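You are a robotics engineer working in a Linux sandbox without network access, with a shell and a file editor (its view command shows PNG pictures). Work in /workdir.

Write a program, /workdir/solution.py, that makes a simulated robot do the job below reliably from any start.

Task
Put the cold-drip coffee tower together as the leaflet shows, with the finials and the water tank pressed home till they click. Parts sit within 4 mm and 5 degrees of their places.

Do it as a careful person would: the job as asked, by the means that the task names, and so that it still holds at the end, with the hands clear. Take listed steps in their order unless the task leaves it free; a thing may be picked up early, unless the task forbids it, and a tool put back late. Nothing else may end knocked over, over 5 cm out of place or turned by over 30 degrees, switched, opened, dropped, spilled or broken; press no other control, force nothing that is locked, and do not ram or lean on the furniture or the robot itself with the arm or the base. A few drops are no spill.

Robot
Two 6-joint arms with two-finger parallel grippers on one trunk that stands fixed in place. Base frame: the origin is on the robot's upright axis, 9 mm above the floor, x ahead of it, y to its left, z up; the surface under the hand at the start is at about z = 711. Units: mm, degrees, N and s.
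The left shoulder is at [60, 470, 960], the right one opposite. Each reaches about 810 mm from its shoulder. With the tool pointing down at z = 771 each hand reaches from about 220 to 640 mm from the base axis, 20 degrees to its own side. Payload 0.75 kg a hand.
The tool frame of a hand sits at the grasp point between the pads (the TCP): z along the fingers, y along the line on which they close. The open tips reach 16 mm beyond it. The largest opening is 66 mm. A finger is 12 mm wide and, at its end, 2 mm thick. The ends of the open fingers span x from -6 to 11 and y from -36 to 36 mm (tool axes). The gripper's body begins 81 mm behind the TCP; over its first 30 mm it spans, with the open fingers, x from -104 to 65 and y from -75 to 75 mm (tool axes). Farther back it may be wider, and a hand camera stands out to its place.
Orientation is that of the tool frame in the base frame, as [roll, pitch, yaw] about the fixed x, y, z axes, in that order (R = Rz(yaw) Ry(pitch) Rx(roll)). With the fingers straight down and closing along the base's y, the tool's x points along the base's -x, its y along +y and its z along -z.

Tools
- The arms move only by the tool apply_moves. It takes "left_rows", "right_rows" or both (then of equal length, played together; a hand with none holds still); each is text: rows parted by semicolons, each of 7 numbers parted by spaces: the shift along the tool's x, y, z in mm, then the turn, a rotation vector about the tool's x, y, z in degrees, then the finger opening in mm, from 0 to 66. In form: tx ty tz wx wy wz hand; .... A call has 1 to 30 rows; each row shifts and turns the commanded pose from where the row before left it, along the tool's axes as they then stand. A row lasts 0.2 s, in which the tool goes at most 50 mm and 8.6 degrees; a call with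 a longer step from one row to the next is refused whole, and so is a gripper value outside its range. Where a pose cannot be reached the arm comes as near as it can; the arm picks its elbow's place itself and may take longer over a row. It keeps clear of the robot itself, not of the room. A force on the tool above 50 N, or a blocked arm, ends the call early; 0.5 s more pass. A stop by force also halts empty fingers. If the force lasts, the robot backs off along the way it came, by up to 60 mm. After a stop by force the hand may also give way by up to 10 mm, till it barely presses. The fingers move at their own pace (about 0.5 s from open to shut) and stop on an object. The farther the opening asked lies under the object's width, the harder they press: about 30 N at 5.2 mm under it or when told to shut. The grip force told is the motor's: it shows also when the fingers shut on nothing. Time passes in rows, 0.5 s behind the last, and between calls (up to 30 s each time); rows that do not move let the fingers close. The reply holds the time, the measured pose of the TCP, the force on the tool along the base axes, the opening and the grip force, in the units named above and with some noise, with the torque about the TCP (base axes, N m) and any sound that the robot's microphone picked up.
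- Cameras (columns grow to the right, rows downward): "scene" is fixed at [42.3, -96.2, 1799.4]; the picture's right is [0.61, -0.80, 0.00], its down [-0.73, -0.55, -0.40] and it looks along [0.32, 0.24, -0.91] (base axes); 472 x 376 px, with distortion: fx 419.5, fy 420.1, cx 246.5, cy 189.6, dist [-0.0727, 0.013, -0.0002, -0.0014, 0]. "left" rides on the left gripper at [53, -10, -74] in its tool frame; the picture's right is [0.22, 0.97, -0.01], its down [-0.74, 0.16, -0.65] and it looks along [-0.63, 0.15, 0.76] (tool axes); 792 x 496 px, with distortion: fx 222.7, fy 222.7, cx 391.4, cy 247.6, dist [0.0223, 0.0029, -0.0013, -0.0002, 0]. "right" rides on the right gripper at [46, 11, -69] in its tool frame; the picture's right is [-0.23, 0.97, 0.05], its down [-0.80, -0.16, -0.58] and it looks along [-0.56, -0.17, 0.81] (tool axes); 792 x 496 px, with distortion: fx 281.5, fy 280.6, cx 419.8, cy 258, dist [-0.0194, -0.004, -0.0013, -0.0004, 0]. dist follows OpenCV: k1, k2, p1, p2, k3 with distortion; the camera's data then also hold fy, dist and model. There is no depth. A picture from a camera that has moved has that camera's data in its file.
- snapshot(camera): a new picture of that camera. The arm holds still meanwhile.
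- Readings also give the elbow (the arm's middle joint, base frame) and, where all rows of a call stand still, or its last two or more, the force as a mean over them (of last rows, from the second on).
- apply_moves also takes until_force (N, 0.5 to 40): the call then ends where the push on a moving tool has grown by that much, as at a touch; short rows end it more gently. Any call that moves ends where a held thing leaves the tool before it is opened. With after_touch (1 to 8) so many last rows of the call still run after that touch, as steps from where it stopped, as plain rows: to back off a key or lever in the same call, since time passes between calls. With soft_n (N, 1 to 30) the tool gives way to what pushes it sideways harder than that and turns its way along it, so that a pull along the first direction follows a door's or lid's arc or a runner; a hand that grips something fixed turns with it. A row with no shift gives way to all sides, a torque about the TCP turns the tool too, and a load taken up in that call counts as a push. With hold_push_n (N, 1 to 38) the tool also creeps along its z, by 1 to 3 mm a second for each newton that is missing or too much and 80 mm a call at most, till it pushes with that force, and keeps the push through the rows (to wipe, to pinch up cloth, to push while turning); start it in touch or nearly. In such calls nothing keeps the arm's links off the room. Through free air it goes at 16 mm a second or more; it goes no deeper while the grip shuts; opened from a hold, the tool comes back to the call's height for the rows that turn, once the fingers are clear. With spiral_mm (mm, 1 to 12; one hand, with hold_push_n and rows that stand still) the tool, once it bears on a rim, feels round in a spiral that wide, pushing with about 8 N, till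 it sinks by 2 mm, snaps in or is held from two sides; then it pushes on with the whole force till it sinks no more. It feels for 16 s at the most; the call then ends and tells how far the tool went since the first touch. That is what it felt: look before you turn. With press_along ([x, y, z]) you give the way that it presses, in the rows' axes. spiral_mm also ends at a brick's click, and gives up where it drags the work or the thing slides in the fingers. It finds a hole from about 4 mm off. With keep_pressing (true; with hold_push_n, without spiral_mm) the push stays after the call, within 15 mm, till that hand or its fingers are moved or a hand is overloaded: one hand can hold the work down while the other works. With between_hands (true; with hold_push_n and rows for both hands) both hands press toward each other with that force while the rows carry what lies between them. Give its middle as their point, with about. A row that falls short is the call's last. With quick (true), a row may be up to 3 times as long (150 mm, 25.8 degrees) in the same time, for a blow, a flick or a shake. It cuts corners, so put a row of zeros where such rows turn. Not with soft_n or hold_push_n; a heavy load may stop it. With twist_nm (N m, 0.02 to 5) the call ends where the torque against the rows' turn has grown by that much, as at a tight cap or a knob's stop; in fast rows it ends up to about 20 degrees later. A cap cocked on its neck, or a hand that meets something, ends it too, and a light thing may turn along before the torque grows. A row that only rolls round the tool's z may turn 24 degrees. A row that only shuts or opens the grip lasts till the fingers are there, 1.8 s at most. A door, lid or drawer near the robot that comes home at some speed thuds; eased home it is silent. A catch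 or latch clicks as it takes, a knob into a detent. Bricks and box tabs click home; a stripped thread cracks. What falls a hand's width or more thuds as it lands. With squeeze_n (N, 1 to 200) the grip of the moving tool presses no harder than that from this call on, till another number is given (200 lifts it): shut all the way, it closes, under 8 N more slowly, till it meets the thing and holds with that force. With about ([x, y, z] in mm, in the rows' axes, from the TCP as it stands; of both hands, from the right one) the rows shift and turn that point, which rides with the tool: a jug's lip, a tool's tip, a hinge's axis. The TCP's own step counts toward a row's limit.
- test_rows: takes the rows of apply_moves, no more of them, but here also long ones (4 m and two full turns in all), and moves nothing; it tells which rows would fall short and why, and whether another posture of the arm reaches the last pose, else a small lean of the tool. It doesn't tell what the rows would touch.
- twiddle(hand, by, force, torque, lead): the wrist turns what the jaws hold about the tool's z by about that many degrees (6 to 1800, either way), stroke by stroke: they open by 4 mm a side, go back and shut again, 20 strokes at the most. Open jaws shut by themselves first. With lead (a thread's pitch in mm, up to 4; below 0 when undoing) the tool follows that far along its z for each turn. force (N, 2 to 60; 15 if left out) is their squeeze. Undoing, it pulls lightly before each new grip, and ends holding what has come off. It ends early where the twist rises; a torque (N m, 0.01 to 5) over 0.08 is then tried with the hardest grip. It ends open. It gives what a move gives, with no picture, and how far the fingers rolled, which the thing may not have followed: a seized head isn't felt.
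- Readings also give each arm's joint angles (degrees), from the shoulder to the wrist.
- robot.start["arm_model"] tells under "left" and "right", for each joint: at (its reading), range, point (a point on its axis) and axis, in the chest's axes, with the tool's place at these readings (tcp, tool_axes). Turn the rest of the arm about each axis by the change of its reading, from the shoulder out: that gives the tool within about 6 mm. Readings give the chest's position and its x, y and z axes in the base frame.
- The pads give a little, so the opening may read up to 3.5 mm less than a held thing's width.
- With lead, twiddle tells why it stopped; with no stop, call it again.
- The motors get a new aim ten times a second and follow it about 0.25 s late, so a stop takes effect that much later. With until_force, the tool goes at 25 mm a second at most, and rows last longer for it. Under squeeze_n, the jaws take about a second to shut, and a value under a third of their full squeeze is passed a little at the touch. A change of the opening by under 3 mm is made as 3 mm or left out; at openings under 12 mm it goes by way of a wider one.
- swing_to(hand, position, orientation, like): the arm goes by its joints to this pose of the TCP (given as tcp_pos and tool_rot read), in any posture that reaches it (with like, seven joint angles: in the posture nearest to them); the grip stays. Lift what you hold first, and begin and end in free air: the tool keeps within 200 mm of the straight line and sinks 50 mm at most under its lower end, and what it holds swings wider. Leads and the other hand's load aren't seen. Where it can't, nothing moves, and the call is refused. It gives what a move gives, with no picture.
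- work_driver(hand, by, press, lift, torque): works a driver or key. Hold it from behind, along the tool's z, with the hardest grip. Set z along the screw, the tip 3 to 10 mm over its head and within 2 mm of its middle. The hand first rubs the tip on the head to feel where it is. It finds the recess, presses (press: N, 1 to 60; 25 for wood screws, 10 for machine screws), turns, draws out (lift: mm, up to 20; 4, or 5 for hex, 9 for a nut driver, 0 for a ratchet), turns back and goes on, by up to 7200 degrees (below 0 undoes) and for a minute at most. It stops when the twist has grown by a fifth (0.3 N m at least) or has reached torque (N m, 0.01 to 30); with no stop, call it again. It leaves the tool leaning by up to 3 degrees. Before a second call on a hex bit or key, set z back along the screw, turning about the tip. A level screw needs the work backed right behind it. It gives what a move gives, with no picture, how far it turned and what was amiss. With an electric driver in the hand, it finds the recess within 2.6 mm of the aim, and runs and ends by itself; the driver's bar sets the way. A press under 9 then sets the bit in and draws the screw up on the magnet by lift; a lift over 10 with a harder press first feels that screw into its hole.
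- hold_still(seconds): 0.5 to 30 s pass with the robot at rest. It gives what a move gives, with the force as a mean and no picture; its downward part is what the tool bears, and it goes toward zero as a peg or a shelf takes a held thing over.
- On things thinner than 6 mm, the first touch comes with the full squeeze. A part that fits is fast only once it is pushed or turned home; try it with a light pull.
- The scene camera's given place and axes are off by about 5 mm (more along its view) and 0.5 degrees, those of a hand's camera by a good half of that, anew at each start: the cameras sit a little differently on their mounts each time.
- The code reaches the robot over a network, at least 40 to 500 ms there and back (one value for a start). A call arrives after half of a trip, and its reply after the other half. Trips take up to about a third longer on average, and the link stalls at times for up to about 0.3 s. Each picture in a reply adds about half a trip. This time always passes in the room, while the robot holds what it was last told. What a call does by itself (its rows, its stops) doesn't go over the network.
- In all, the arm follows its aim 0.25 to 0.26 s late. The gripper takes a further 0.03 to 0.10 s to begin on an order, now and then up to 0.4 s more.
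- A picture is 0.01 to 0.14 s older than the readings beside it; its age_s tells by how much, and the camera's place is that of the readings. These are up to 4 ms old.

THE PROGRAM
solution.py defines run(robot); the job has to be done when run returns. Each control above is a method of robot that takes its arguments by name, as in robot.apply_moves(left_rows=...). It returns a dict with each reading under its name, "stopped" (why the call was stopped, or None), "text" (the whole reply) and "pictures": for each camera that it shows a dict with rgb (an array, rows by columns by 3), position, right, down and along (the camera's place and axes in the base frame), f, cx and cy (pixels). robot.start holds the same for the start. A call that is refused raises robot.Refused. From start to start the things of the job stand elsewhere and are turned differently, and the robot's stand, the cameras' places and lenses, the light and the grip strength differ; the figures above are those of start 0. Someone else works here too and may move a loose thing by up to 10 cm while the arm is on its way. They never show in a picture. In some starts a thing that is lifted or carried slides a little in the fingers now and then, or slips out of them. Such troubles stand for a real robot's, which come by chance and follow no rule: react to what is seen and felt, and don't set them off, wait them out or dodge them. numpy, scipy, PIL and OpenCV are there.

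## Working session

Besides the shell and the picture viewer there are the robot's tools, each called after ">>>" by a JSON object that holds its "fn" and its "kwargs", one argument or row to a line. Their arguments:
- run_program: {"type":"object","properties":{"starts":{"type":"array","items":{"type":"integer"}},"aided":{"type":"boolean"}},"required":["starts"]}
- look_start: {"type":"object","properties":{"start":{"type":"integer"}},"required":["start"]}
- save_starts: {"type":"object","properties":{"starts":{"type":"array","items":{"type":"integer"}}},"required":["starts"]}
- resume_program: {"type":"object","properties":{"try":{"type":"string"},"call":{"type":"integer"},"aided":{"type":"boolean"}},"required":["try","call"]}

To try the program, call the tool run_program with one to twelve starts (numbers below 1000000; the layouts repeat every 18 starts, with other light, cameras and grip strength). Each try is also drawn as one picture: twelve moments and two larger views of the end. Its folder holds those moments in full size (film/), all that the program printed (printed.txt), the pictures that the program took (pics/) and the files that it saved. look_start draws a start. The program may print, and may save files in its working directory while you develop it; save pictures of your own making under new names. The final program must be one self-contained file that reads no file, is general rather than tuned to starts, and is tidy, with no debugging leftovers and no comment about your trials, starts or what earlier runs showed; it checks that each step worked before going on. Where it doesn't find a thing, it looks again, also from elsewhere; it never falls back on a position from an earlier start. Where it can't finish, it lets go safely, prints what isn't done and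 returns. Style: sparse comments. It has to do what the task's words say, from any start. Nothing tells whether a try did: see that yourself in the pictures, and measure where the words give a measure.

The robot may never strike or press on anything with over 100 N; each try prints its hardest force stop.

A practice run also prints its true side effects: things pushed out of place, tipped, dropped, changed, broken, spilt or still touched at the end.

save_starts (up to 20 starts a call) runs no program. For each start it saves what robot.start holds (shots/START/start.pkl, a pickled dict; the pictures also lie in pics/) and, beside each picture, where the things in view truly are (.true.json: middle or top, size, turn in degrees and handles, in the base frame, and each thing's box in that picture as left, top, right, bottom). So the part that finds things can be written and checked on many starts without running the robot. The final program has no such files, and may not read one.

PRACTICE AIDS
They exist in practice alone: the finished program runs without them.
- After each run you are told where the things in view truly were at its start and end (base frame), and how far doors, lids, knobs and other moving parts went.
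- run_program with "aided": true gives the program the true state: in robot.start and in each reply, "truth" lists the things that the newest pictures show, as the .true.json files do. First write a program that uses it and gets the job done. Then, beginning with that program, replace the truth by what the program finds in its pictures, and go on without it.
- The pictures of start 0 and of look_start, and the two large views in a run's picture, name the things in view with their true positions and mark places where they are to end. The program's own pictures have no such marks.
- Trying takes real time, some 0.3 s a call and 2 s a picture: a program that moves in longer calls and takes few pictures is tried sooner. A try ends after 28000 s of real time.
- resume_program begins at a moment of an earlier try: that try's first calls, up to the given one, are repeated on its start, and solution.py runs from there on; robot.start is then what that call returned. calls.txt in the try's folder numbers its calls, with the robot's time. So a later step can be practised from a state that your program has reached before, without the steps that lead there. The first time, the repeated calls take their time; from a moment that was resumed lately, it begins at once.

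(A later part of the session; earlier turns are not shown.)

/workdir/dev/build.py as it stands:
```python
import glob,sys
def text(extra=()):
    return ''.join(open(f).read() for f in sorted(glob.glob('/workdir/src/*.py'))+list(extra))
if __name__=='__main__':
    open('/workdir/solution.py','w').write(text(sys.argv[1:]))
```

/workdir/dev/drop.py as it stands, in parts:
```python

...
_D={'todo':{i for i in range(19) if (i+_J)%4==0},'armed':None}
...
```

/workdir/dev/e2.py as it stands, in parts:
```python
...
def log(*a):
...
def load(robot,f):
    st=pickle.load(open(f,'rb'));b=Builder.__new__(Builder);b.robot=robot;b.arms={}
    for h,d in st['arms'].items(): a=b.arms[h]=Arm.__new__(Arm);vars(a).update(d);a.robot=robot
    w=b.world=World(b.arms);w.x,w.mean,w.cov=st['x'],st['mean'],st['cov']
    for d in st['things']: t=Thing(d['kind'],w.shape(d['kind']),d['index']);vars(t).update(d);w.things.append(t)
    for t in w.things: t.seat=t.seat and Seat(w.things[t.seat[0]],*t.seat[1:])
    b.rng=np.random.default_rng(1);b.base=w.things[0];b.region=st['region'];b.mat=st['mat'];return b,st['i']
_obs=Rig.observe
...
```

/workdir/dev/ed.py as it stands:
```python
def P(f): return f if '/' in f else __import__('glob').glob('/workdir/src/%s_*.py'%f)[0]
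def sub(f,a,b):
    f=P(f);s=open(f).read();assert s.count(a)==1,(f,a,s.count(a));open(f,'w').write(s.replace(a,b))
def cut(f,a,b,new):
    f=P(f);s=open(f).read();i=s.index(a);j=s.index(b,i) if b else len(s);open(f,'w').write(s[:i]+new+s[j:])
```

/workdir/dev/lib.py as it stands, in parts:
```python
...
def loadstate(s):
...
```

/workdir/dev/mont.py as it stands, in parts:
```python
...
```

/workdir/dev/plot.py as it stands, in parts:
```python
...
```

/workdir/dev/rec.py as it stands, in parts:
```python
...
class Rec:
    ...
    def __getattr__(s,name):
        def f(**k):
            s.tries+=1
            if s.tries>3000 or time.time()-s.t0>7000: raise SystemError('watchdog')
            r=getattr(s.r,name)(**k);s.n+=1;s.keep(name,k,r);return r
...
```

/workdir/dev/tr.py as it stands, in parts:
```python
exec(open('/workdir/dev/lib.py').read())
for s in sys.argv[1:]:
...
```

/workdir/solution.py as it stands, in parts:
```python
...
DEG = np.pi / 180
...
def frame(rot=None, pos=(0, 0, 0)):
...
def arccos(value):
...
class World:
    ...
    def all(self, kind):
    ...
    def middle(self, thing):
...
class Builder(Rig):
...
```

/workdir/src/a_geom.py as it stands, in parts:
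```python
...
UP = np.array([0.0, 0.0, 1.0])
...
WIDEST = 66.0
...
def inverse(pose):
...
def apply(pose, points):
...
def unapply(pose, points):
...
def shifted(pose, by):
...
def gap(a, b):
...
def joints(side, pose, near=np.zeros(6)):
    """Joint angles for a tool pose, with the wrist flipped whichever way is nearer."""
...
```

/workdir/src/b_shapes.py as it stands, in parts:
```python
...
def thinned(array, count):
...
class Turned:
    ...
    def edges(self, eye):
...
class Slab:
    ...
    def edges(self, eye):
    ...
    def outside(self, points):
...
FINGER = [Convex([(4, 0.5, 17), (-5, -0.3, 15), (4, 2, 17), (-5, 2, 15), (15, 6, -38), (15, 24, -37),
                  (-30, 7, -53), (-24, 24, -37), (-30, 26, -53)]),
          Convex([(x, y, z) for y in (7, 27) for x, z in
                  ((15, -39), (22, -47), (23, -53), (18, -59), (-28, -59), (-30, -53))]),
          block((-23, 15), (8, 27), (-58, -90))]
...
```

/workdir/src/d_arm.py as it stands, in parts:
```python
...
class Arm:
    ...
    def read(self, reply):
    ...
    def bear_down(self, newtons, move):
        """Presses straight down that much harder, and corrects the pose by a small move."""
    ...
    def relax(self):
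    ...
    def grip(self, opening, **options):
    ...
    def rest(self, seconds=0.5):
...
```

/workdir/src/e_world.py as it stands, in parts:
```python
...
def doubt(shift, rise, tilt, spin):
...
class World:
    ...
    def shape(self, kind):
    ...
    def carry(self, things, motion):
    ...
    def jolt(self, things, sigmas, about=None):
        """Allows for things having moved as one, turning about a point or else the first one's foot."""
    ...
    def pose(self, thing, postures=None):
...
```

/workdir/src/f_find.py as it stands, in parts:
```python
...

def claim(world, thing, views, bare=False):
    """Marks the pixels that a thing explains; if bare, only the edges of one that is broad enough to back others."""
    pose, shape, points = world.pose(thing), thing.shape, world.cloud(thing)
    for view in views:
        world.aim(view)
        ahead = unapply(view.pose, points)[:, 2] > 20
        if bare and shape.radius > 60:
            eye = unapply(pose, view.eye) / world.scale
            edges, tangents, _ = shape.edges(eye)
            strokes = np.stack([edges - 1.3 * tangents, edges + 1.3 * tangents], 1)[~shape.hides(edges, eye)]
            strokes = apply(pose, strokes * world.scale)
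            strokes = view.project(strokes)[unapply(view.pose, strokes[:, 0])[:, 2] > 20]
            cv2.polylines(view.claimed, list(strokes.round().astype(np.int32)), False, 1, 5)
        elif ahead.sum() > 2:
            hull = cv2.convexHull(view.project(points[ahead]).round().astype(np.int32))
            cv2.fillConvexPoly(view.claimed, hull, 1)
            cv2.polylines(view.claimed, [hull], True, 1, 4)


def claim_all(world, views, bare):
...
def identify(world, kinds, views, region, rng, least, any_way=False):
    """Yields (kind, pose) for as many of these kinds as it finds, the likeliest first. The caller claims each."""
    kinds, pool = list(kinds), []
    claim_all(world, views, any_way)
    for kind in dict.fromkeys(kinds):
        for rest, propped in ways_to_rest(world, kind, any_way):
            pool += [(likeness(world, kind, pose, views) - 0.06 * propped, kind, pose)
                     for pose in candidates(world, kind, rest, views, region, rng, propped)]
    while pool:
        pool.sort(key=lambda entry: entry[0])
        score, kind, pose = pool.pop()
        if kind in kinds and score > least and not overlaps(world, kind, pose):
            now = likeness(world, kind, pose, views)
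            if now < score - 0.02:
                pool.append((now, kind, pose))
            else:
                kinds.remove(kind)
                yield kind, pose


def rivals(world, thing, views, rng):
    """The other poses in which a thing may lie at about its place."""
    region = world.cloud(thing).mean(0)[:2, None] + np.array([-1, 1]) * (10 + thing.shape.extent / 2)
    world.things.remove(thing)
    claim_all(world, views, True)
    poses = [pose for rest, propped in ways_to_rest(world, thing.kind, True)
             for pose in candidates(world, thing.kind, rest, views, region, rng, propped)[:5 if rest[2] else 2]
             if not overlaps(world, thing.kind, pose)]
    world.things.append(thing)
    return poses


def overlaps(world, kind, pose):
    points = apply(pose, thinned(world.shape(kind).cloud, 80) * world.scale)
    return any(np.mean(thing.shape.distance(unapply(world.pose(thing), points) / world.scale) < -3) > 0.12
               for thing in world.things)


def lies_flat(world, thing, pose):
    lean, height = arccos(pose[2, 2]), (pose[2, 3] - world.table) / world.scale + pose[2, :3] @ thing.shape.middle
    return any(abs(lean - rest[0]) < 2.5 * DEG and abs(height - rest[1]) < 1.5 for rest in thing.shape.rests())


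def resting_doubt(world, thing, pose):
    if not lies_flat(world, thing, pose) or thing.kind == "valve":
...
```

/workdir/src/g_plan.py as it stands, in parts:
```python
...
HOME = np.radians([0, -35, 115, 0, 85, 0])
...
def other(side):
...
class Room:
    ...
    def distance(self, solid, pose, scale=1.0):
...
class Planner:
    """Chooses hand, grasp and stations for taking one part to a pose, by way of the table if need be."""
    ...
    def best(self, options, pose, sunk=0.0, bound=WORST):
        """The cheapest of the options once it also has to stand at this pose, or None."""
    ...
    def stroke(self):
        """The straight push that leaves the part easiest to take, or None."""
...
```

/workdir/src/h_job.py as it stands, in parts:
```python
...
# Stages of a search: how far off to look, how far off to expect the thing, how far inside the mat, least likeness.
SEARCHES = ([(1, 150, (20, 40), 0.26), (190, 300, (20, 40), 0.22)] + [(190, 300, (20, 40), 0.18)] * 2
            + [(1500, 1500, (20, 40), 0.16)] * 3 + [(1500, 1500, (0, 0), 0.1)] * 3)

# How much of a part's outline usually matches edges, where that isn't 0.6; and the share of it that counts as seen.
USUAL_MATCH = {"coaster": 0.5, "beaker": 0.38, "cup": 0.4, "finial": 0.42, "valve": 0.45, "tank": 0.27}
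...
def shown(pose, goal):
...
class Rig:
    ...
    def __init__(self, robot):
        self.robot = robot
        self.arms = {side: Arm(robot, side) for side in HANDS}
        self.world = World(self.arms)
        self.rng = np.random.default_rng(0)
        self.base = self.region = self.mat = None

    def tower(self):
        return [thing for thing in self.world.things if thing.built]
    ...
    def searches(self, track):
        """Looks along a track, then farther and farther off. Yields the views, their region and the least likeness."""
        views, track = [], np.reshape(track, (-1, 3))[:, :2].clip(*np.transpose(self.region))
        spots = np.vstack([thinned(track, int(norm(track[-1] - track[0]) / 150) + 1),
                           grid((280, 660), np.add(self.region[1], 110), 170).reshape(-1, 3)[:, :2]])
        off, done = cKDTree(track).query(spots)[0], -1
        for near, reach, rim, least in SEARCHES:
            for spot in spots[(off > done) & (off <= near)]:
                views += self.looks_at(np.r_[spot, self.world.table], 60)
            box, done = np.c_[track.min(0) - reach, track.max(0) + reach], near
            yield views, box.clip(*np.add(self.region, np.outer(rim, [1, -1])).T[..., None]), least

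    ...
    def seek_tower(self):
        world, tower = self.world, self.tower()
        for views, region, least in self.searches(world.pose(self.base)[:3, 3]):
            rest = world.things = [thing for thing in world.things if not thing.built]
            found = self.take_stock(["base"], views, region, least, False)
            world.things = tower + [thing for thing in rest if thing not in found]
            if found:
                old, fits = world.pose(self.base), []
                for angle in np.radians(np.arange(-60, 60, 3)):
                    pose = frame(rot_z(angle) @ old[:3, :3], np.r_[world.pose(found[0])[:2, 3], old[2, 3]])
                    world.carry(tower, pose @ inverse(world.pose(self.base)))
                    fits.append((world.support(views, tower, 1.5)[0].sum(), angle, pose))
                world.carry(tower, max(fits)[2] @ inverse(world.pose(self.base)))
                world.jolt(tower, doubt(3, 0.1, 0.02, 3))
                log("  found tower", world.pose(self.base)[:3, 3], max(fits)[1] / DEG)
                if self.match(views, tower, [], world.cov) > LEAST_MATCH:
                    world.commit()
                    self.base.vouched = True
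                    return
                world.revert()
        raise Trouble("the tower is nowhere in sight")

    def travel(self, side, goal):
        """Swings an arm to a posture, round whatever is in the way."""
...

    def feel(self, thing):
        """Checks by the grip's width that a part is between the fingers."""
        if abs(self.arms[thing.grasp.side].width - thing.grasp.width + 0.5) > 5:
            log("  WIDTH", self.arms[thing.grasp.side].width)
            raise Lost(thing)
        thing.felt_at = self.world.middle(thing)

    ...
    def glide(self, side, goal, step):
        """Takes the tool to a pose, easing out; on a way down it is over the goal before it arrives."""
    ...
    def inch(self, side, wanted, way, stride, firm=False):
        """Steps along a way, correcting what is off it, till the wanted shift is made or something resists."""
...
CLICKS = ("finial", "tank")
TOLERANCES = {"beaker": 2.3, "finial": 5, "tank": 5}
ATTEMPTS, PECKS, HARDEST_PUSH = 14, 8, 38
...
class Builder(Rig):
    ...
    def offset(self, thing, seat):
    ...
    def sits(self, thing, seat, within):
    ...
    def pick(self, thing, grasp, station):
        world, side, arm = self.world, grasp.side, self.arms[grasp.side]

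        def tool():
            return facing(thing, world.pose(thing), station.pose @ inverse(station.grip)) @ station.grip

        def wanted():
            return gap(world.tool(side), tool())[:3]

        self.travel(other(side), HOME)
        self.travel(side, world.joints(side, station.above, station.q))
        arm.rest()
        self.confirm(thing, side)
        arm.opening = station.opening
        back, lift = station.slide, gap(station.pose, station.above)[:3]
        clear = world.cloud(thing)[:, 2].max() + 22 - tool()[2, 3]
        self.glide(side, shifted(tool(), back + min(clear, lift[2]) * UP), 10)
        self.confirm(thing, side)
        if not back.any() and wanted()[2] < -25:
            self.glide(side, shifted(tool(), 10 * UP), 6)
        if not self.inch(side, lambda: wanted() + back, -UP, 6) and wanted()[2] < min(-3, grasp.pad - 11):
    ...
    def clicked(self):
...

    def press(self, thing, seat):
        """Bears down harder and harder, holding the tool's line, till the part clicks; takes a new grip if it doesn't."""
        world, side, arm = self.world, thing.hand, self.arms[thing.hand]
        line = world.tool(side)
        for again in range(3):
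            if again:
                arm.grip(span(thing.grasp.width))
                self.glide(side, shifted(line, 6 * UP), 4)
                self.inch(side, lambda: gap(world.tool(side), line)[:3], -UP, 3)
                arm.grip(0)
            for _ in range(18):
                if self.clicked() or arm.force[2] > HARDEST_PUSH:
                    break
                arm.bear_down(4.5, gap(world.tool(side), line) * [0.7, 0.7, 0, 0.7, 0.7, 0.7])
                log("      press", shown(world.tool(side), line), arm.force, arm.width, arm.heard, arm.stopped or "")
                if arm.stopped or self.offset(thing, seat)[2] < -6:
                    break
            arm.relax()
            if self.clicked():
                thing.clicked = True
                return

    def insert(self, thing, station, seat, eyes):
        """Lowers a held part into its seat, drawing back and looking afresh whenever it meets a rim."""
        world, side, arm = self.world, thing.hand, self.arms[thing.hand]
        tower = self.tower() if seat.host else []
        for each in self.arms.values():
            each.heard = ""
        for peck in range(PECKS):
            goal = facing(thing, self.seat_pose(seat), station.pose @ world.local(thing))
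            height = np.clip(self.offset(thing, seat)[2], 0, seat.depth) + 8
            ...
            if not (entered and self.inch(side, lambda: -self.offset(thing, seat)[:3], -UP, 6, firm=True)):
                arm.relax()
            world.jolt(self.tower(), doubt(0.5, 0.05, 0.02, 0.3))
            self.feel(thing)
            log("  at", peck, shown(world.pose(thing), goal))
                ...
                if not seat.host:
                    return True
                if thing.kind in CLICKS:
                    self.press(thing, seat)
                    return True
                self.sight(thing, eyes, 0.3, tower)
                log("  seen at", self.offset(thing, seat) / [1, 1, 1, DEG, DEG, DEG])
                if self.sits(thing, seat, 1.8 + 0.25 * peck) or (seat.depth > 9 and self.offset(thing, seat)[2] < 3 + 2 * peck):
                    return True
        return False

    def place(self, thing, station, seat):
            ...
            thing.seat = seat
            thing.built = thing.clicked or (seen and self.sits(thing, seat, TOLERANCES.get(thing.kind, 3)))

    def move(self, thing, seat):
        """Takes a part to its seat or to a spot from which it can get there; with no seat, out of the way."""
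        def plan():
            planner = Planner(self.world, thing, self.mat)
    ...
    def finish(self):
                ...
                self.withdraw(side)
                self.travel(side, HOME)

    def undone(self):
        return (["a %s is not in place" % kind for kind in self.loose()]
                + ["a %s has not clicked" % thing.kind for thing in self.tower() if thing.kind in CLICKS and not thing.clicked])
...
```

```bash
cd /workdir; sed -n 296,308p src/h_job.py; grep -n "press" runs/027_start44/log.txt | head -40 | cut -c1-120
```

```text
        arm, pushes, owed = self.arms[side], [1.0], 0.0
        while wanted() @ way > 0.7 and len(pushes) < 40:
            ahead = wanted() @ way
            step, off = min(ahead + 0.3, np.clip(ahead / 2, 2.2, stride)), wanted() - ahead * way
            arm.shift(step * way + off * max(0, 1 - 0.7 * firm / (norm(off) + 1e-6)))
            owed = 0.7 * max(owed, 0) + step - ahead + wanted() @ way
            rise = -arm.force @ way - np.median(pushes)
            pushes.append(-arm.force @ way)
            log("      inch", wanted().round(1), "step %.1f owed %.1f" % (step, owed), arm.force, arm.stopped or "")
            if arm.stopped or owed > 4 + firm or (rise > 3 + 3 * firm and owed > 0.8 and len(pushes) > 2):
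                return False
        return True

640:797/1172       press [-0.3 -0.4 -0.3 -0.2  0.1 -0. ] [0.7 1.3 3.6] 16.8  
641:798/1174       press [-0.1 -0.1 -0.5 -0.1  0.  -0. ] [ 1.1  1.6 10. ] 16.8  
642:799/1175       press [-1.1 -1.4 -0.8 -0.2  0.1  0. ] [-0.2 -0.5 13.5] 16.8  
643:800/1176       press [-0.9 -1.4 -0.9 -0.2  0.   0.1] [ 0.4  1.3 14.3] 16.8  
644:801/1178       press [-0.8 -1.1 -1.  -0.1 -0.  -0. ] [-0.7  0.3 18. ] 16.8  
645:802/1179       press [-0.9 -1.8 -2.7 -0.5  0.1  0.1] [-1.9 -0.5 20.1] 16.8  
646:803/1180       press [-0.7 -0.9 -3.6 -0.2  0.1 -0.1] [-1.6 -1.9 24.8] 16.5  
647:804/1182       press [-0.9 -1.2 -3.8 -0.2  0.2 -0. ] [-2.1 -3.  30.8] 16.5  
648:805/1183       press [-0.8 -0.8 -3.9 -0.1  0.2 -0.1] [-1.8 -1.4 34.5] 16.5  
649:806/1184       press [-0.8 -0.7 -4.  -0.1  0.1  0.1] [-2.3 -1.6 36.2] 16.5  
650:807/1186       press [-0.9 -0.4 -4.1 -0.1  0.   0.1] [-1.6 -1.1 41.2] 16.5  
654:814/1196       press [-0.1  0.9 -0.3  0.  -0.1  0.1] [0.3 0.2 7.5] 16.8  
655:815/1197       press [-0.3  0.2 -0.7 -0.1 -0.   0.1] [-1.6  0.1 14. ] 16.8  
656:816/1198       press [-0.4 -0.2 -0.9 -0.  -0.1  0.1] [-0.8  1.3 18.9] 16.7  
657:817/1200       press [-1.4 -2.  -2.5 -0.6  0.2  0.1] [ 1.1  1.4 18.1] 16.7  
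658:818/1201       press [-1.4 -1.5 -3.6 -0.4  0.2  0.1] [-0.5  0.6 22. ] 16.2  
659:819/1202       press [-1.1 -0.9 -3.9 -0.2  0.1  0.1] [-0.2 -0.1 27.1] 16.2  
660:820/1204       press [-0.7 -0.7 -4.  -0.   0.1 -0. ] [ 1.2  3.3 32.9] 16.0  
661:821/1205       press [-0.6 -0.6 -4.2  0.1  0.1 -0.1] [ 1.4  3.3 37. ] 16.0  
662:822/1207       press [-0.6 -0.7 -4.3 -0.1 -0.   0. ] [-0.5  0.2 39.6] 16.0  
668:831/1219       press [-1.2 -0.6 -3.2 -0.3 -0.1  0.2] [ 0.1 -0.1  8. ] 15.8  
669:832/1220       press [-1.1 -0.6 -3.4 -0.2  0.1  0.1] [-0.3  0.4 12.2] 16.0  
670:833/1221       press [-0.8 -0.6 -3.5 -0.1 -0.   0.1] [ 0.4  0.3 15.6] 16.0  
671:834/1223       press [-0.8 -0.7 -3.6 -0.1  0.1  0.1] [-0.7  1.2 19.5] 16.0  
672:835/1224       press [-0.9 -0.9 -3.7 -0.1  0.2  0.1] [-0.3  1.6 24. ] 16.0  
673:836/1226       press [-0.9 -0.9 -3.7 -0.2  0.1  0. ] [-0.2 -0.8 26. ] 16.0  
674:837/1227       press [-0.7 -0.7 -3.9 -0.3 -0.1  0.1] [-1.3 -1.1 31.2] 16.0  
675:838/1228       press [-0.5 -0.3 -4.1 -0.2 -0.1  0.1] [ 0.1  0.4 34.9] 16.0  
676:839/1230       press [-0.3 -0.1 -4.1  0.  -0.  -0.2] [ 0.5  0.9 43.7] 16.0  
711:881/1290       press [ 0.1  0.1  0.   0.  -0.1 -0. ] [-0.4 -0.8  6.7] 16.7  
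712:882/1291       press [-0.5 -0.8 -0.2  0.   0.  -0.1] [ 2.6  1.1 11.6] 16.7  
713:883/1293       press [-1.1 -2.   0.  -0.3  0.2  0.1] [-0.4 -0.3 10.7] 16.7  
714:884/1294       press [-0.8 -2.  -0.2 -0.3  0.2  0. ] [-1.6 -2.5 14.6] 16.7  
715:885/1296       press [-0.7 -1.5 -0.9 -0.3  0.2 -0. ] [-3.1 -3.3 17.2] 16.7  
716:886/1297       press [-0.4 -1.4 -2.2 -0.3  0.2 -0. ] [-2.3 -0.7 20.4] 16.7 heard: snap 
752:928/1355       press [-0.1 -0.1 -0.1 -0.   0.   0. ] [0.2 0.7 5.5] 16.7  
753:929/1356       press [-0.   0.  -0.1 -0.   0.   0. ] [1.2 1.4 8.9] 16.7  
754:930/1358       press [-0.1 -0.5 -0.4 -0.   0.   0. ] [ 1.8  2.6 15. ] 16.7  
755:931/1359       press [-1.  -1.8 -0.3 -0.4  0.2 -0. ] [-0.4  0.6 15.8] 16.7  
756:932/1361       press [-0.5 -1.1 -0.7 -0.1  0.  -0.1] [ 0.3  2.  20. ] 16.7  
```

```bash
cd /workdir; cp -r src dev/src_027; cat > /tmp/e.py <<'EOF'
exec(open('/workdir/dev/ed.py').read())
cut('h','    def press(self, thing, seat):','    def insert(','''    def press(self, side, farthest):
        """Bears down harder and harder, holding the tool's line, and tells whether something has clicked."""
        arm, line = self.arms[side], self.world.tool(side)
        for _ in range(18):
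            off = gap(self.world.tool(side), line)
            if self.clicked() or arm.stopped or arm.force[2] > HARDEST_PUSH or off[2] > farthest:
                break
            arm.bear_down(4.5, off * [0.7, 0.7, 0, 0.7, 0.7, 0.7])
            log("      press", shown(self.world.tool(side), line), arm.force, arm.width, arm.heard, arm.stopped or "")
        arm.relax()
        return self.clicked()

    def tamp(self, thing):
        """Presses a finial home from above with shut fingertips."""
        world, planner = self.world, Planner(self.world, thing, self.mat)
        option = planner.best(planner.bare, world.pose(thing))
        if not option:
            return
        side, station = option.grasp.side, option.stations[0]
        tip = min(FINGER[0].corners[:2], key=lambda corner: station.pose[2, :3] @ corner)
        top = apply(world.pose(thing), thing.shape.height * world.scale * UP)
        log("  TAMP", side)
        self.hover(side, station)
        self.arms[side].grip(0)
        self.glide(side, shifted(station.pose, top + 8 * UP - apply(station.pose, tip)), 6)
        self.inch(side, lambda: top - 2 * UP - apply(world.tool(side), tip), -UP, 3)
        thing.clicked = self.press(side, 8)
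        self.glide(side, station.above, 9)
        self.arms[side].grip(WIDEST)

''')
sub('h','''                if thing.kind in CLICKS:
                    self.press(thing, seat)
                    return True
''','''                if thing.kind in CLICKS:
                    thing.clicked = self.press(side, self.offset(thing, seat)[2] + 6)
                    return True
                if seat.host.kind in CLICKS and not seat.host.clicked:
                    seat.host.clicked = self.press(side, 15)
                    world.jolt([seat.host], doubt(0.2, 3, 0.2, 0.2))
                    return True
''')
sub('h','''        self.travel(other(side), HOME)
        self.travel(side, world.joints(side, station.above, station.q))
        arm.rest()
''','''        self.hover(side, station)
        arm.rest()
''')
sub('h','''        self.travel(other(side), HOME)
        self.travel(side, world.joints(side, station.above, station.q))
''','''        self.hover(side, station)
''')
sub('h','''        self.travel(other(side), HOME)
        self.arms[side].grip(0)
        self.travel(side, world.joints(side, stroke.above, stroke.q))
''','''        self.travel(side, HOME)
        self.arms[side].grip(0)
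        self.hover(side, stroke)
''')
sub('h','''    def feel(self, thing):''','''    def hover(self, side, station):
        self.travel(other(side), HOME)
        self.travel(side, self.world.joints(side, station.above, station.q))

    def feel(self, thing):''')
sub('h','''            thing.built = thing.clicked or (seen and self.sits(thing, seat, TOLERANCES.get(thing.kind, 3)))
''','''            thing.built = thing.clicked or (seen and self.sits(thing, seat, TOLERANCES.get(thing.kind, 3)))
        for _ in range(2):
            if thing.kind == "finial" and thing.built and not thing.clicked:
                self.tamp(thing)
''')
sub('h','world.carry(tower, pose @ inverse(world.pose(self.base)))','world.carry(tower, pose @ np.linalg.inv(world.pose(self.base)))')
sub('h','world.carry(tower, max(fits)[2] @ inverse(world.pose(self.base)))','world.carry(tower, max(fits)[2] @ np.linalg.inv(world.pose(self.base)))')
# leaflet claims
sub('f','''def claim(world, thing, views, bare=False):
    """Marks the pixels that a thing explains; if bare, only the edges of one that is broad enough to back others."""''','''def claim(world, thing, views, bare=0):
    """Marks the pixels that a thing explains; of a broad one, up to a radius of bare, only the edges."""''')
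sub('f','if bare and shape.radius > 60:','if 60 < shape.radius < bare:')
sub('f','claim_all(world, views, any_way)','claim_all(world, views, 150 * any_way)')
sub('f','claim_all(world, views, True)','claim_all(world, views, np.inf)')
cut('f','def overlaps(','def lies_flat','''def overlaps(world, kind, pose):
    """Whether a thing in this pose would cut into another or lie behind the leaflet."""
    points = apply(pose, thinned(world.shape(kind).cloud, 80) * world.scale)
    for thing in world.things:
        local = unapply(world.pose(thing), points) / world.scale
        free = np.maximum(thing.shape.outside(local), local[:, 2]) if thing.kind == "leaflet" else thing.shape.distance(local)
        if np.mean(free < -3) > 0.12:
            return True
    return False


''')
sub('h','''        for near, reach, rim, least in SEARCHES:
''','''        for near, reach, rim, least in SEARCHES + SWEEPS * (self.sweeps < 12):
            self.sweeps += near > 1000
''')
cut('h','SEARCHES = (','# How much of a part','''SEARCHES = [(1, 150, (20, 40), 0.26), (190, 300, (20, 40), 0.22)] + [(190, 300, (20, 40), 0.18)] * 2
SWEEPS = [(1500, 1500, (20, 40), 0.16)] * 3 + [(1500, 1500, (0, 0), 0.1)] * 3

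''')
sub('h','''        self.base = self.region = self.mat = None
''','''        self.base = self.region = self.mat = None
        self.sweeps = 0
''')
sub('/workdir/dev/e2.py',"b.mat=st['mat'];return b,st['i']","b.mat=st['mat'];b.sweeps=0;return b,st['i']")
sub('/workdir/dev/lib.py',"b.mat=st['mat'];return b","b.mat=st['mat'];b.sweeps=0;return b")
sub('/workdir/dev/rec.py',"s.tries>3000 or time.time()-s.t0>7000","s.tries>2200 or time.time()-s.t0>6000")
EOF
python3 /tmp/e.py; grep -n "saved 13" -B3 runs/027_start44/log.txt | cut -c1-100; grep -n "^76[0-9]\|^75[0-9]" runs/027_start44/calls.txt | cut -c1-80 | head -30
```

```text
605-760/1112     searched 0.84 0.85
606-760/1112   obs valve shelf 1.25 tower 0.84 
607-760/1112   end [-0.3  0.6 -0.7 -0.2  0.3 -0. ]
608:760/1112 saved 13
750:750 1103.3 s apply_moves
751:751 1104.5 s apply_moves
752:752 1105.7 s apply_moves
753:753 1106.8 s apply_moves
754:754 1107.1 s snapshot
755:755 1107.6 s snapshot
756:756 1109.5 s apply_moves
757:757 1112.2 s apply_moves
758:758 1113.6 s apply_moves
759:759 1113.8 s snapshot
760:760 1114.3 s snapshot
761:761 1117.7 s apply_moves
762:762 1119.8 s swing_to
763:763 1122.3 s swing_to
764:764 1123.9 s swing_to
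765:765 1125.2 s hold_still
766:766 1125.4 s snapshot
767:767 1127.3 s apply_moves
768:768 1127.5 s snapshot
769:769 1129.0 s apply_moves
```

```bash
cd /workdir; cat > dev/weak.py <<'EOF'

_D['todo']={18} if _J%4==2 else set()
_ins=Builder.insert
def _insert(self,thing,*a):
    global HARDEST_PUSH
    if _J%2 and thing.kind in CLICKS: HARDEST_PUSH=-20
    try: return _ins(self,thing,*a)
    finally: HARDEST_PUSH=38
Builder.insert=_insert
EOF
export OMP_NUM_THREADS=1 OPENBLAS_NUM_THREADS=1
python3 dev/build.py dev/rec.py dev/e2.py dev/drop.py dev/weak.py; python3 -m py_compile solution.py; cat dev/tp.py; cat > /tmp/t.py <<'EOF'
exec(open('/workdir/dev/lib.py').read())
for s in ('027_44:14','027_39:15','027_45:16'):
    b=loadstate(s);w=b.world
    for t in w.all('finial'):
        if t.built:
            p=Planner(w,t,b.mat);o=p.best(p.bare,w.pose(t));st=o.stations[0]
            print(s,o.cost,o.grasp.side,arccos(-st.pose[2,2])/DEG,min(FINGER[0].corners[:2], key=lambda c: st.pose[2,:3]@c),gap(st.pose,st.above)[:3])
print(overlaps(w,'tank',frame(None,w.middle(w.all('leaflet')[0])*[1,1,0]+[20,0,w.table])),overlaps(w,'tank',frame(None,w.middle(w.all('leaflet')[0])*[1,1,0]+[-130,0,w.table])))
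EOF
python3 /tmp/t.py
```

```text
exec(open("/workdir/dev/lib.py").read())
for s in sys.argv[1:]:
    b=loadstate(s) if '_' in s else pickle.load(open(f'/tmp/w{s}.pkl','rb'));w=b.world;out=[];t0=time.time()
    for t in w.things: t.shape=w.shape(t.kind);t.failed=[]
    for th in itertools.islice(iter(b.hemmed_in,None),4):
        o,via=Planner(w,th,b.mat).park();out.append('PARK %s %.0f'%(th.kind,o.cost));settle(w,th,via)
    for kind in ORDER:
        if all(t.built for t in w.all(kind)): out.append(kind+' MISSING');break
        th,seat=b.choose(kind);txt=kind[:2]+kind[-1]
        bl=b.in_the_way(th)
        if bl: o,via=Planner(w,bl,b.mat).park();out.append('BLOCK %s %.0f'%(bl.kind,o.cost));settle(w,bl,via)
        for k in range(3):
            try: o,via=Planner(w,th,b.mat).plan(b.seat_pose(seat),seat.depth,b.rng)
            except Trouble: txt+=' NOPLAN';break
            txt+=' %s%d%s:%.0f'%(o.grasp.side[0],round(arccos(-o.grasp.pose[2,2])/DEG),'u'*int(o.grasp.pose[2,0]>.01),o.cost)
            if via is None: break
            settle(w,th,via);txt+='>'
        if '>' in txt or 'NO' in txt or o.cost>8 or kind=='tank': out.append(txt)
        w.put(th,b.seat_pose(seat),doubt(1,1,1,1),on=seat.host);th.built=True
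    print(s,'%.0fs'%(time.time()-t0),w.pose(w.things[0])[:2,3].round(),' | '.join(out),flush=True)
027_44:14 1.0788611393614596 left 19.89544435225273 [ 4.   0.5 17. ] [ 0.  0. 55.]
027_39:15 1.1809770495668117 left 19.71116361778277 [ 4.   0.5 17. ] [ 0.  0. 55.]
027_39:15 0.9836020330306995 right 19.62001771033883 [ 4.   0.5 17. ] [ 0.  0. 55.]
027_45:16 2.023146122062165 left 30.37714227403693 [ 4.   0.5 17. ] [ 0.  0. 55.]
027_45:16 1.5005345434785957 left 19.10079878238074 [ 4.   0.5 17. ] [ 0.  0. 55.]
027_45:16 1.5712274748880364 right 11.366593423659795 [ 4.   0.5 17. ] [ 0.  0. 55.]
True False
```

>>> {"fn": "run_program", "kwargs": {
  "starts": [53,54,55,56,57,58,59,60],
  "aided": true
}}

```text
start 53: the program ran to its end; ended at 1265 s after 967 calls; force stops 0; side effects: none; picture: runs/028_start53/film.png
truly, at the start (base frame, mm): tower base middle [309.0, -83.0, 723.0], turned 126.0 degrees; cork coaster middle [330.0, -503.0, 717.0], turned 82.0 degrees; coffee beaker middle [254.0, 343.0, 745.0], turned -154.0 degrees; long tower post middle [483.0, 196.0, 791.0], turned -92.0 degrees; short tower post middle [390.0, 100.0, 773.0], turned -92.0 degrees; long tower post middle [481.0, 147.0, 791.0], turned -92.0 degrees; short tower post middle [391.0, 149.0, 773.0], turned -92.0 degrees; long tower post middle [480.0, 97.0, 791.0], turned -92.0 degrees; short tower post middle [393.0, 199.0, 773.0], turned -92.0 degrees; filter shelf middle [419.0, -275.0, 716.0], turned -71.0 degrees; valve shelf middle [263.0, -274.0, 716.0], turned 80.0 degrees; grounds cup middle [297.0, 218.0, 742.0], turned 113.0 degrees; steel sieve middle [326.0, 116.0, 732.0], turned -80.0 degrees; drip spreader middle [541.0, -434.0, 719.0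], turned 127.0 degrees; drip valve middle [572.0, 339.0, 734.0], turned -77.0 degrees; tank lid middle [474.0, -101.0, 724.0], turned 16.0 degrees
truly, at the end (base frame, mm): tower base middle [309.0, -84.0, 723.0], turned 126.0 degrees; long tower post middle [303.0, -26.0, 789.0], turned -98.0 degrees; short tower post middle [364.0, -108.0, 893.0], turned -146.0 degrees; long tower post middle [262.0, -119.0, 789.0], turned 171.0 degrees; short tower post middle [262.0, -119.0, 893.0], turned 169.0 degrees; long tower post middle [363.0, -108.0, 789.0], turned -157.0 degrees; short tower post middle [303.0, -26.0, 893.0], turned -55.0 degrees; filter shelf middle [323.0, -90.0, 836.0], turned -114.0 degrees; valve shelf middle [309.0, -70.0, 929.0], turned 6.0 degrees; grounds cup middle [310.0, -85.0, 855.0], turned 148.0 degrees; drip spreader middle [310.0, -85.0, 889.0], turned 163.0 degrees; drip valve middle [310.0, -85.0, 932.0], turned -56.0 degrees; tank lid middle [310.0, -86.0, 1030.0], turned -9.0 degrees; brass finial middle [304.0, -26.0, 944.0], turned 157.0 degrees; brass finial middle [364.0, -108.0, 944.0], turned -32.0 degrees; brass finial middle [262.0, -119.0, 943.0], turned -167.0 degrees
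['a finial has not clicked', 'a finial has not clicked'] cpu 120 mem 292

start 54: the program ran to its end; ended at 1352 s after 1057 calls; force stops 0; side effects: none; picture: runs/028_start54/film.png
truly, at the start (base frame, mm): tower base middle [432.0, 189.0, 724.0], turned -33.0 degrees; cork coaster middle [533.0, -154.0, 717.0], turned 105.0 degrees; coffee beaker middle [325.0, 565.0, 750.0], turned -92.0 degrees; long tower post middle [543.0, 440.0, 802.0], turned -97.0 degrees; short tower post middle [433.0, 365.0, 781.0], turned -102.0 degrees; long tower post middle [536.0, 385.0, 802.0], turned -97.0 degrees; short tower post middle [440.0, 417.0, 781.0], turned -80.0 degrees; long tower post middle [529.0, 330.0, 802.0], turned -97.0 degrees; short tower post middle [472.0, 438.0, 781.0], turned -100.0 degrees; filter shelf middle [428.0, -45.0, 716.0], turned 164.0 degrees; valve shelf middle [253.0, -10.0, 716.0], turned -93.0 degrees; grounds cup middle [288.0, 462.0, 746.0], turned 43.0 degrees; steel sieve middle [256.0, 300.0, 734.0], turned 68.0 degrees; drip spreader middle [311.0, -159.0, 720.0], turned 86.0 degrees; drip valve middle [485.0, 625.0, 737.0], turned 171.0 degrees; tank lid middle [417.0, -304.0, 726.0], turned -33.0 degrees
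truly, at the end (base frame, mm): tower base middle [432.0, 189.0, 724.0], turned -33.0 degrees; cork coaster middle [432.0, 190.0, 741.0], turned -126.0 degrees; coffee beaker middle [431.0, 190.0, 786.0], turned -50.0 degrees; long tower post middle [366.0, 193.0, 799.0], turned -40.0 degrees; short tower post middle [462.0, 130.0, 917.0], turned 178.0 degrees; long tower post middle [462.0, 130.0, 799.0], turned 170.0 degrees; short tower post middle [366.0, 193.0, 917.0], turned -72.0 degrees; filter shelf middle [440.0, 174.0, 853.0], turned -153.0 degrees; valve shelf middle [415.0, 190.0, 958.0], turned 87.0 degrees; grounds cup middle [432.0, 190.0, 874.0], turned 99.0 degrees; drip valve middle [431.0, 188.0, 961.0], turned -127.0 degrees; tank lid middle [431.0, 188.0, 1072.0], turned -171.0 degrees; brass finial middle [366.0, 193.0, 973.0], turned -115.0 degrees; brass finial middle [469.0, 245.0, 973.0], turned 132.0 degrees; brass finial middle [462.0, 130.0, 973.0], turned -115.0 degrees; water tank middle [431.0, 188.0, 1018.0], turned -29.0 degrees
[] cpu 141 mem 280

start 55: the program ran to its end; ended at 1223 s after 976 calls; force stops 0; side effects: none; picture: runs/028_start55/film.png
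truly, at the start (base frame, mm): tower base middle [411.0, 17.0, 732.0], turned -88.0 degrees; cork coaster middle [404.0, -382.0, 725.0], turned -139.0 degrees; coffee beaker middle [334.0, 333.0, 755.0], turned -111.0 degrees; long tower post middle [570.0, 254.0, 804.0], turned -101.0 degrees; short tower post middle [456.0, 185.0, 784.0], turned -82.0 degrees; long tower post middle [561.0, 203.0, 804.0], turned -101.0 degrees; short tower post middle [472.0, 220.0, 784.0], turned -101.0 degrees; long tower post middle [551.0, 152.0, 804.0], turned -101.0 degrees; short tower post middle [482.0, 271.0, 784.0], turned -101.0 degrees; filter shelf middle [403.0, -240.0, 724.0], turned -115.0 degrees; valve shelf middle [249.0, -175.0, 724.0], turned -87.0 degrees; grounds cup middle [264.0, 90.0, 752.0], turned 18.0 degrees; steel sieve middle [345.0, 177.0, 741.0], turned 21.0 degrees; drip spreader middle [523.0, -246.0, 728.0], turned 78.0 degrees; drip valve middle [320.0, 410.0, 743.0], turned -168.0 degrees; tank lid middle [282.0, -368.0, 733.0], turned 81.0 degrees
truly, at the end (base frame, mm): tower base middle [411.0, 17.0, 732.0], turned -88.0 degrees; cork coaster middle [412.0, 17.0, 747.0], turned 163.0 degrees; coffee beaker middle [413.0, 18.0, 789.0], turned 131.0 degrees; long tower post middle [378.0, 70.0, 802.0], turned -114.0 degrees; short tower post middle [473.0, 19.0, 912.0], turned -141.0 degrees; long tower post middle [382.0, -37.0, 802.0], turned -177.0 degrees; short tower post middle [382.0, -37.0, 912.0], turned 169.0 degrees; long tower post middle [473.0, 19.0, 802.0], turned -147.0 degrees; short tower post middle [379.0, 70.0, 912.0], turned -174.0 degrees; filter shelf middle [404.0, 3.0, 852.0], turned 151.0 degrees; valve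 shelf middle [404.0, 3.0, 950.0], turned 152.0 degrees; grounds cup middle [411.0, 16.0, 872.0], turned 80.0 degrees; drip spreader middle [411.0, 17.0, 907.0], turned 169.0 degrees; drip valve middle [412.0, 16.0, 953.0], turned 58.0 degrees; tank lid middle [412.0, 16.0, 1057.0], turned 13.0 degrees; brass finial middle [382.0, -37.0, 964.0], turned -124.0 degrees
[] cpu 120 mem 343

start 56: the program ran to its end; ended at 1073 s after 889 calls; force stops 0; side effects: none; picture: runs/028_start56/film.png
truly, at the start (base frame, mm): tower base middle [342.0, -107.0, 736.0], turned -114.0 degrees; cork coaster middle [350.0, -455.0, 729.0], turned -115.0 degrees; coffee beaker middle [542.0, -144.0, 760.0], turned -135.0 degrees; long tower post middle [519.0, 162.0, 809.0], turned -99.0 degrees; short tower post middle [414.0, 72.0, 789.0], turned -99.0 degrees; long tower post middle [511.0, 110.0, 809.0], turned -99.0 degrees; short tower post middle [411.0, 114.0, 789.0], turned -95.0 degrees; long tower post middle [503.0, 58.0, 809.0], turned -99.0 degrees; short tower post middle [429.0, 163.0, 789.0], turned -110.0 degrees; filter shelf middle [375.0, -315.0, 728.0], turned 93.0 degrees; valve shelf middle [232.0, -321.0, 728.0], turned -98.0 degrees; grounds cup middle [286.0, 51.0, 757.0], turned 33.0 degrees; steel sieve middle [301.0, 231.0, 745.0], turned 113.0 degrees; drip spreader middle [212.0, -490.0, 732.0], turned -4.0 degrees; drip valve middle [441.0, 218.0, 748.0], turned -79.0 degrees; tank lid middle [538.0, -516.0, 738.0], turned 111.0 degrees
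truly, at the end (base frame, mm): tower base middle [342.0, -107.0, 736.0], turned -114.0 degrees; cork coaster middle [342.0, -107.0, 752.0], turned -110.0 degrees; long tower post middle [336.0, -45.0, 807.0], turned -139.0 degrees; short tower post middle [400.0, -134.0, 918.0], turned -94.0 degrees; long tower post middle [291.0, -144.0, 807.0], turned -169.0 degrees; short tower post middle [291.0, -144.0, 918.0], turned -178.0 degrees; long tower post middle [400.0, -134.0, 807.0], turned -48.0 degrees; short tower post middle [336.0, -45.0, 918.0], turned 166.0 degrees; filter shelf middle [341.0, -92.0, 857.0], turned 6.0 degrees; valve shelf middle [357.0, -114.0, 957.0], turned -115.0 degrees; grounds cup middle [343.0, -107.0, 878.0], turned 10.0 degrees; drip spreader middle [344.0, -107.0, 914.0], turned -58.0 degrees; drip valve middle [343.0, -108.0, 960.0], turned -164.0 degrees; tank lid middle [343.0, -109.0, 1064.0], turned 118.0 degrees; brass finial middle [291.0, -144.0, 971.0], turned 6.0 degrees; brass finial middle [336.0, -45.0, 971.0], turned -149.0 degrees
[] cpu 140 mem 318

start 57: the program ran to its end; ended at 1355 s after 968 calls; force stops 0; side effects: none; picture: runs/028_start57/film.png
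truly, at the start (base frame, mm): tower base middle [347.0, 1.0, 723.0], turned -151.0 degrees; cork coaster middle [360.0, -335.0, 716.0], turned 19.0 degrees; coffee beaker middle [273.0, 275.0, 747.0], turned -26.0 degrees; long tower post middle [502.0, 263.0, 797.0], turned -95.0 degrees; short tower post middle [403.0, 165.0, 777.0], turned -95.0 degrees; long tower post middle [497.0, 210.0, 797.0], turned -95.0 degrees; short tower post middle [398.0, 228.0, 777.0], turned -105.0 degrees; long tower post middle [493.0, 157.0, 797.0], turned -95.0 degrees; short tower post middle [422.0, 258.0, 777.0], turned -98.0 degrees; filter shelf middle [228.0, -188.0, 715.0], turned -87.0 degrees; valve shelf middle [403.0, -213.0, 715.0], turned -109.0 degrees; grounds cup middle [556.0, 129.0, 744.0], turned 151.0 degrees; steel sieve middle [284.0, 377.0, 732.0], turned -37.0 degrees; drip spreader middle [209.0, -396.0, 719.0], turned 21.0 degrees; drip valve middle [495.0, 431.0, 727.0], turned -8.0 degrees; tank lid middle [455.0, -316.0, 725.0], turned 56.0 degrees
truly, at the end (base frame, mm): tower base middle [344.0, 2.0, 723.0], turned -151.0 degrees; cork coaster middle [344.0, 2.0, 739.0], turned 157.0 degrees; coffee beaker middle [345.0, 2.0, 782.0], turned 64.0 degrees; long tower post middle [280.0, 3.0, 794.0], turned 176.0 degrees; short tower post middle [375.0, -53.0, 906.0], turned -157.0 degrees; long tower post middle [376.0, 57.0, 794.0], turned -171.0 degrees; short tower post middle [376.0, 57.0, 906.0], turned 179.0 degrees; long tower post middle [375.0, -53.0, 794.0], turned -155.0 degrees; short tower post middle [281.0, 3.0, 906.0], turned 172.0 degrees; filter shelf middle [352.0, -11.0, 845.0], turned -151.0 degrees; valve shelf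 middle [352.0, -12.0, 945.0], turned -151.0 degrees; grounds cup middle [345.0, 3.0, 865.0], turned 121.0 degrees; drip spreader middle [345.0, 3.0, 902.0], turned -175.0 degrees; drip valve middle [344.0, 1.0, 948.0], turned -12.0 degrees; tank lid middle [344.0, 1.0, 1053.0], turned 173.0 degrees; brass finial middle [377.0, 57.0, 960.0], turned 102.0 degrees
['a finial has not clicked', 'a finial has not clicked'] cpu 126 mem 331

start 58: the program ran to its end; ended at 1524 s after 1219 calls; force stops 0; side effects: none; picture: runs/028_start58/film.png
truly, at the start (base frame, mm): tower base middle [401.0, 112.0, 741.0], turned 79.0 degrees; cork coaster middle [210.0, -237.0, 734.0], turned -117.0 degrees; coffee beaker middle [229.0, 483.0, 765.0], turned -19.0 degrees; long tower post middle [505.0, 374.0, 814.0], turned -95.0 degrees; short tower post middle [405.0, 277.0, 794.0], turned -95.0 degrees; long tower post middle [500.0, 321.0, 814.0], turned -95.0 degrees; short tower post middle [411.0, 345.0, 794.0], turned -112.0 degrees; long tower post middle [495.0, 268.0, 814.0], turned -95.0 degrees; short tower post middle [419.0, 395.0, 794.0], turned -101.0 degrees; filter shelf middle [257.0, -53.0, 733.0], turned -18.0 degrees; valve shelf middle [399.0, -98.0, 733.0], turned 37.0 degrees; grounds cup middle [331.0, 364.0, 762.0], turned 139.0 degrees; steel sieve middle [261.0, 175.0, 750.0], turned -15.0 degrees; drip spreader middle [381.0, -267.0, 737.0], turned -115.0 degrees; drip valve middle [455.0, 588.0, 753.0], turned 56.0 degrees; tank lid middle [638.0, -222.0, 742.0], turned -147.0 degrees
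truly, at the end (base frame, mm): tower base middle [399.0, 111.0, 741.0], turned 80.0 degrees; cork coaster middle [399.0, 111.0, 757.0], turned 163.0 degrees; coffee beaker middle [400.0, 109.0, 799.0], turned -164.0 degrees; long tower post middle [337.0, 122.0, 812.0], turned -135.0 degrees; short tower post middle [420.0, 51.0, 924.0], turned -166.0 degrees; long tower post middle [440.0, 159.0, 812.0], turned 165.0 degrees; short tower post middle [440.0, 159.0, 924.0], turned 147.0 degrees; long tower post middle [420.0, 52.0, 812.0], turned 179.0 degrees; short tower post middle [337.0, 122.0, 924.0], turned 141.0 degrees; filter shelf middle [383.0, 114.0, 862.0], turned 80.0 degrees; valve shelf middle [384.0, 114.0, 962.0], turned 79.0 degrees; grounds cup middle [398.0, 110.0, 883.0], turned 69.0 degrees; drip spreader middle [397.0, 110.0, 919.0], turned -147.0 degrees; drip valve middle [399.0, 111.0, 965.0], turned -105.0 degrees; tank lid middle [399.0, 111.0, 1070.0], turned -68.0 degrees; brass finial middle [337.0, 122.0, 977.0], turned 3.0 degrees
['a finial has not clicked'] cpu 155 mem 310

start 59: the program ran to its end; ended at 1969 s after 1152 calls; force stops 0; side effects: none; picture: runs/028_start59/film.png
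truly, at the start (base frame, mm): tower base middle [409.0, 162.0, 731.0], turned -103.0 degrees; cork coaster middle [225.0, -208.0, 724.0], turned -156.0 degrees; coffee beaker middle [624.0, 578.0, 757.0], turned -126.0 degrees; long tower post middle [561.0, 432.0, 809.0], turned -101.0 degrees; short tower post middle [451.0, 339.0, 788.0], turned -101.0 degrees; long tower post middle [550.0, 377.0, 809.0], turned -101.0 degrees; short tower post middle [473.0, 403.0, 788.0], turned -110.0 degrees; long tower post middle [540.0, 322.0, 809.0], turned -101.0 degrees; short tower post middle [483.0, 439.0, 788.0], turned -101.0 degrees; filter shelf middle [446.0, -38.0, 723.0], turned 104.0 degrees; valve shelf middle [254.0, -26.0, 723.0], turned -128.0 degrees; grounds cup middle [355.0, 314.0, 753.0], turned 61.0 degrees; steel sieve middle [269.0, 164.0, 741.0], turned -135.0 degrees; drip spreader middle [351.0, -161.0, 727.0], turned -83.0 degrees; drip valve middle [291.0, 416.0, 744.0], turned 121.0 degrees; tank lid middle [575.0, -184.0, 733.0], turned -42.0 degrees
truly, at the end (base frame, mm): tower base middle [410.0, 161.0, 731.0], turned -102.0 degrees; cork coaster middle [409.0, 161.0, 748.0], turned -169.0 degrees; coffee beaker middle [410.0, 162.0, 793.0], turned -138.0 degrees; long tower post middle [390.0, 225.0, 807.0], turned 156.0 degrees; long tower post middle [365.0, 111.0, 807.0], turned -142.0 degrees; short tower post middle [365.0, 111.0, 925.0], turned 162.0 degrees; long tower post middle [475.0, 147.0, 807.0], turned -158.0 degrees; short tower post middle [390.0, 225.0, 925.0], turned 151.0 degrees; filter shelf middle [427.0, 157.0, 860.0], turned -103.0 degrees; valve shelf middle [427.0, 158.0, 966.0], turned -103.0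 degrees; drip valve middle [410.0, 162.0, 969.0], turned -147.0 degrees; tank lid middle [411.0, 161.0, 1081.0], turned 21.0 degrees; brass finial middle [365.0, 111.0, 981.0], turned 113.0 degrees; brass finial middle [476.0, 147.0, 981.0], turned 64.0 degrees; brass finial middle [390.0, 225.0, 983.0], turned 82.0 degrees; water tank middle [410.0, 162.0, 1027.0], turned 167.0 degrees
['a finial has not clicked'] cpu 155 mem 284

start 60: the program ran to its end; ended at 2200 s after 1441 calls; force stops 0; side effects: none; picture: runs/028_start60/film.png
truly, at the start (base frame, mm): tower base middle [426.0, 65.0, 732.0], turned -36.0 degrees; cork coaster middle [274.0, -459.0, 725.0], turned -52.0 degrees; coffee beaker middle [337.0, 491.0, 757.0], turned 20.0 degrees; long tower post middle [476.0, 315.0, 809.0], turned -85.0 degrees; short tower post middle [384.0, 203.0, 788.0], turned -77.0 degrees; long tower post middle [481.0, 260.0, 809.0], turned -85.0 degrees; short tower post middle [398.0, 239.0, 788.0], turned -94.0 degrees; long tower post middle [485.0, 204.0, 809.0], turned -85.0 degrees; short tower post middle [387.0, 292.0, 788.0], turned -94.0 degrees; filter shelf middle [444.0, -138.0, 724.0], turned -99.0 degrees; valve shelf middle [276.0, -152.0, 724.0], turned -80.0 degrees; grounds cup middle [296.0, 325.0, 754.0], turned -18.0 degrees; steel sieve middle [296.0, 398.0, 742.0], turned 176.0 degrees; drip spreader middle [281.0, -307.0, 727.0], turned -119.0 degrees; drip valve middle [223.0, 205.0, 744.0], turned -6.0 degrees; tank lid middle [504.0, -283.0, 733.0], turned -24.0 degrees
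truly, at the end (base frame, mm): tower base middle [426.0, 65.0, 732.0], turned -36.0 degrees; cork coaster middle [425.0, 66.0, 748.0], turned -149.0 degrees; coffee beaker middle [426.0, 66.0, 793.0], turned -151.0 degrees; long tower post middle [360.0, 73.0, 807.0], turned -31.0 degrees; short tower post middle [453.0, 4.0, 924.0], turned -143.0 degrees; short tower post middle [465.0, 119.0, 924.0], turned -160.0 degrees; long tower post middle [453.0, 4.0, 807.0], turned 179.0 degrees; short tower post middle [360.0, 72.0, 924.0], turned 170.0 degrees; filter shelf middle [433.0, 50.0, 860.0], turned -156.0 degrees; valve shelf middle [435.0, 78.0, 965.0], turned -36.0 degrees; drip spreader middle [426.0, 66.0, 919.0], turned 162.0 degrees; drip valve middle [177.0, 564.0, 736.0], turned -167.0 degrees; tank lid middle [504.0, -283.0, 733.0], turned -24.0 degrees; brass finial middle [453.0, 4.0, 982.0], turned 129.0 degrees; brass finial middle [465.0, 119.0, 980.0], turned 107.0 degrees; brass finial middle [360.0, 72.0, 980.0], turned 177.0 degrees
16 the valve is nowhere in sight
['a valve is not in place', 'a tank is not in place'] cpu 355 mem 379
```

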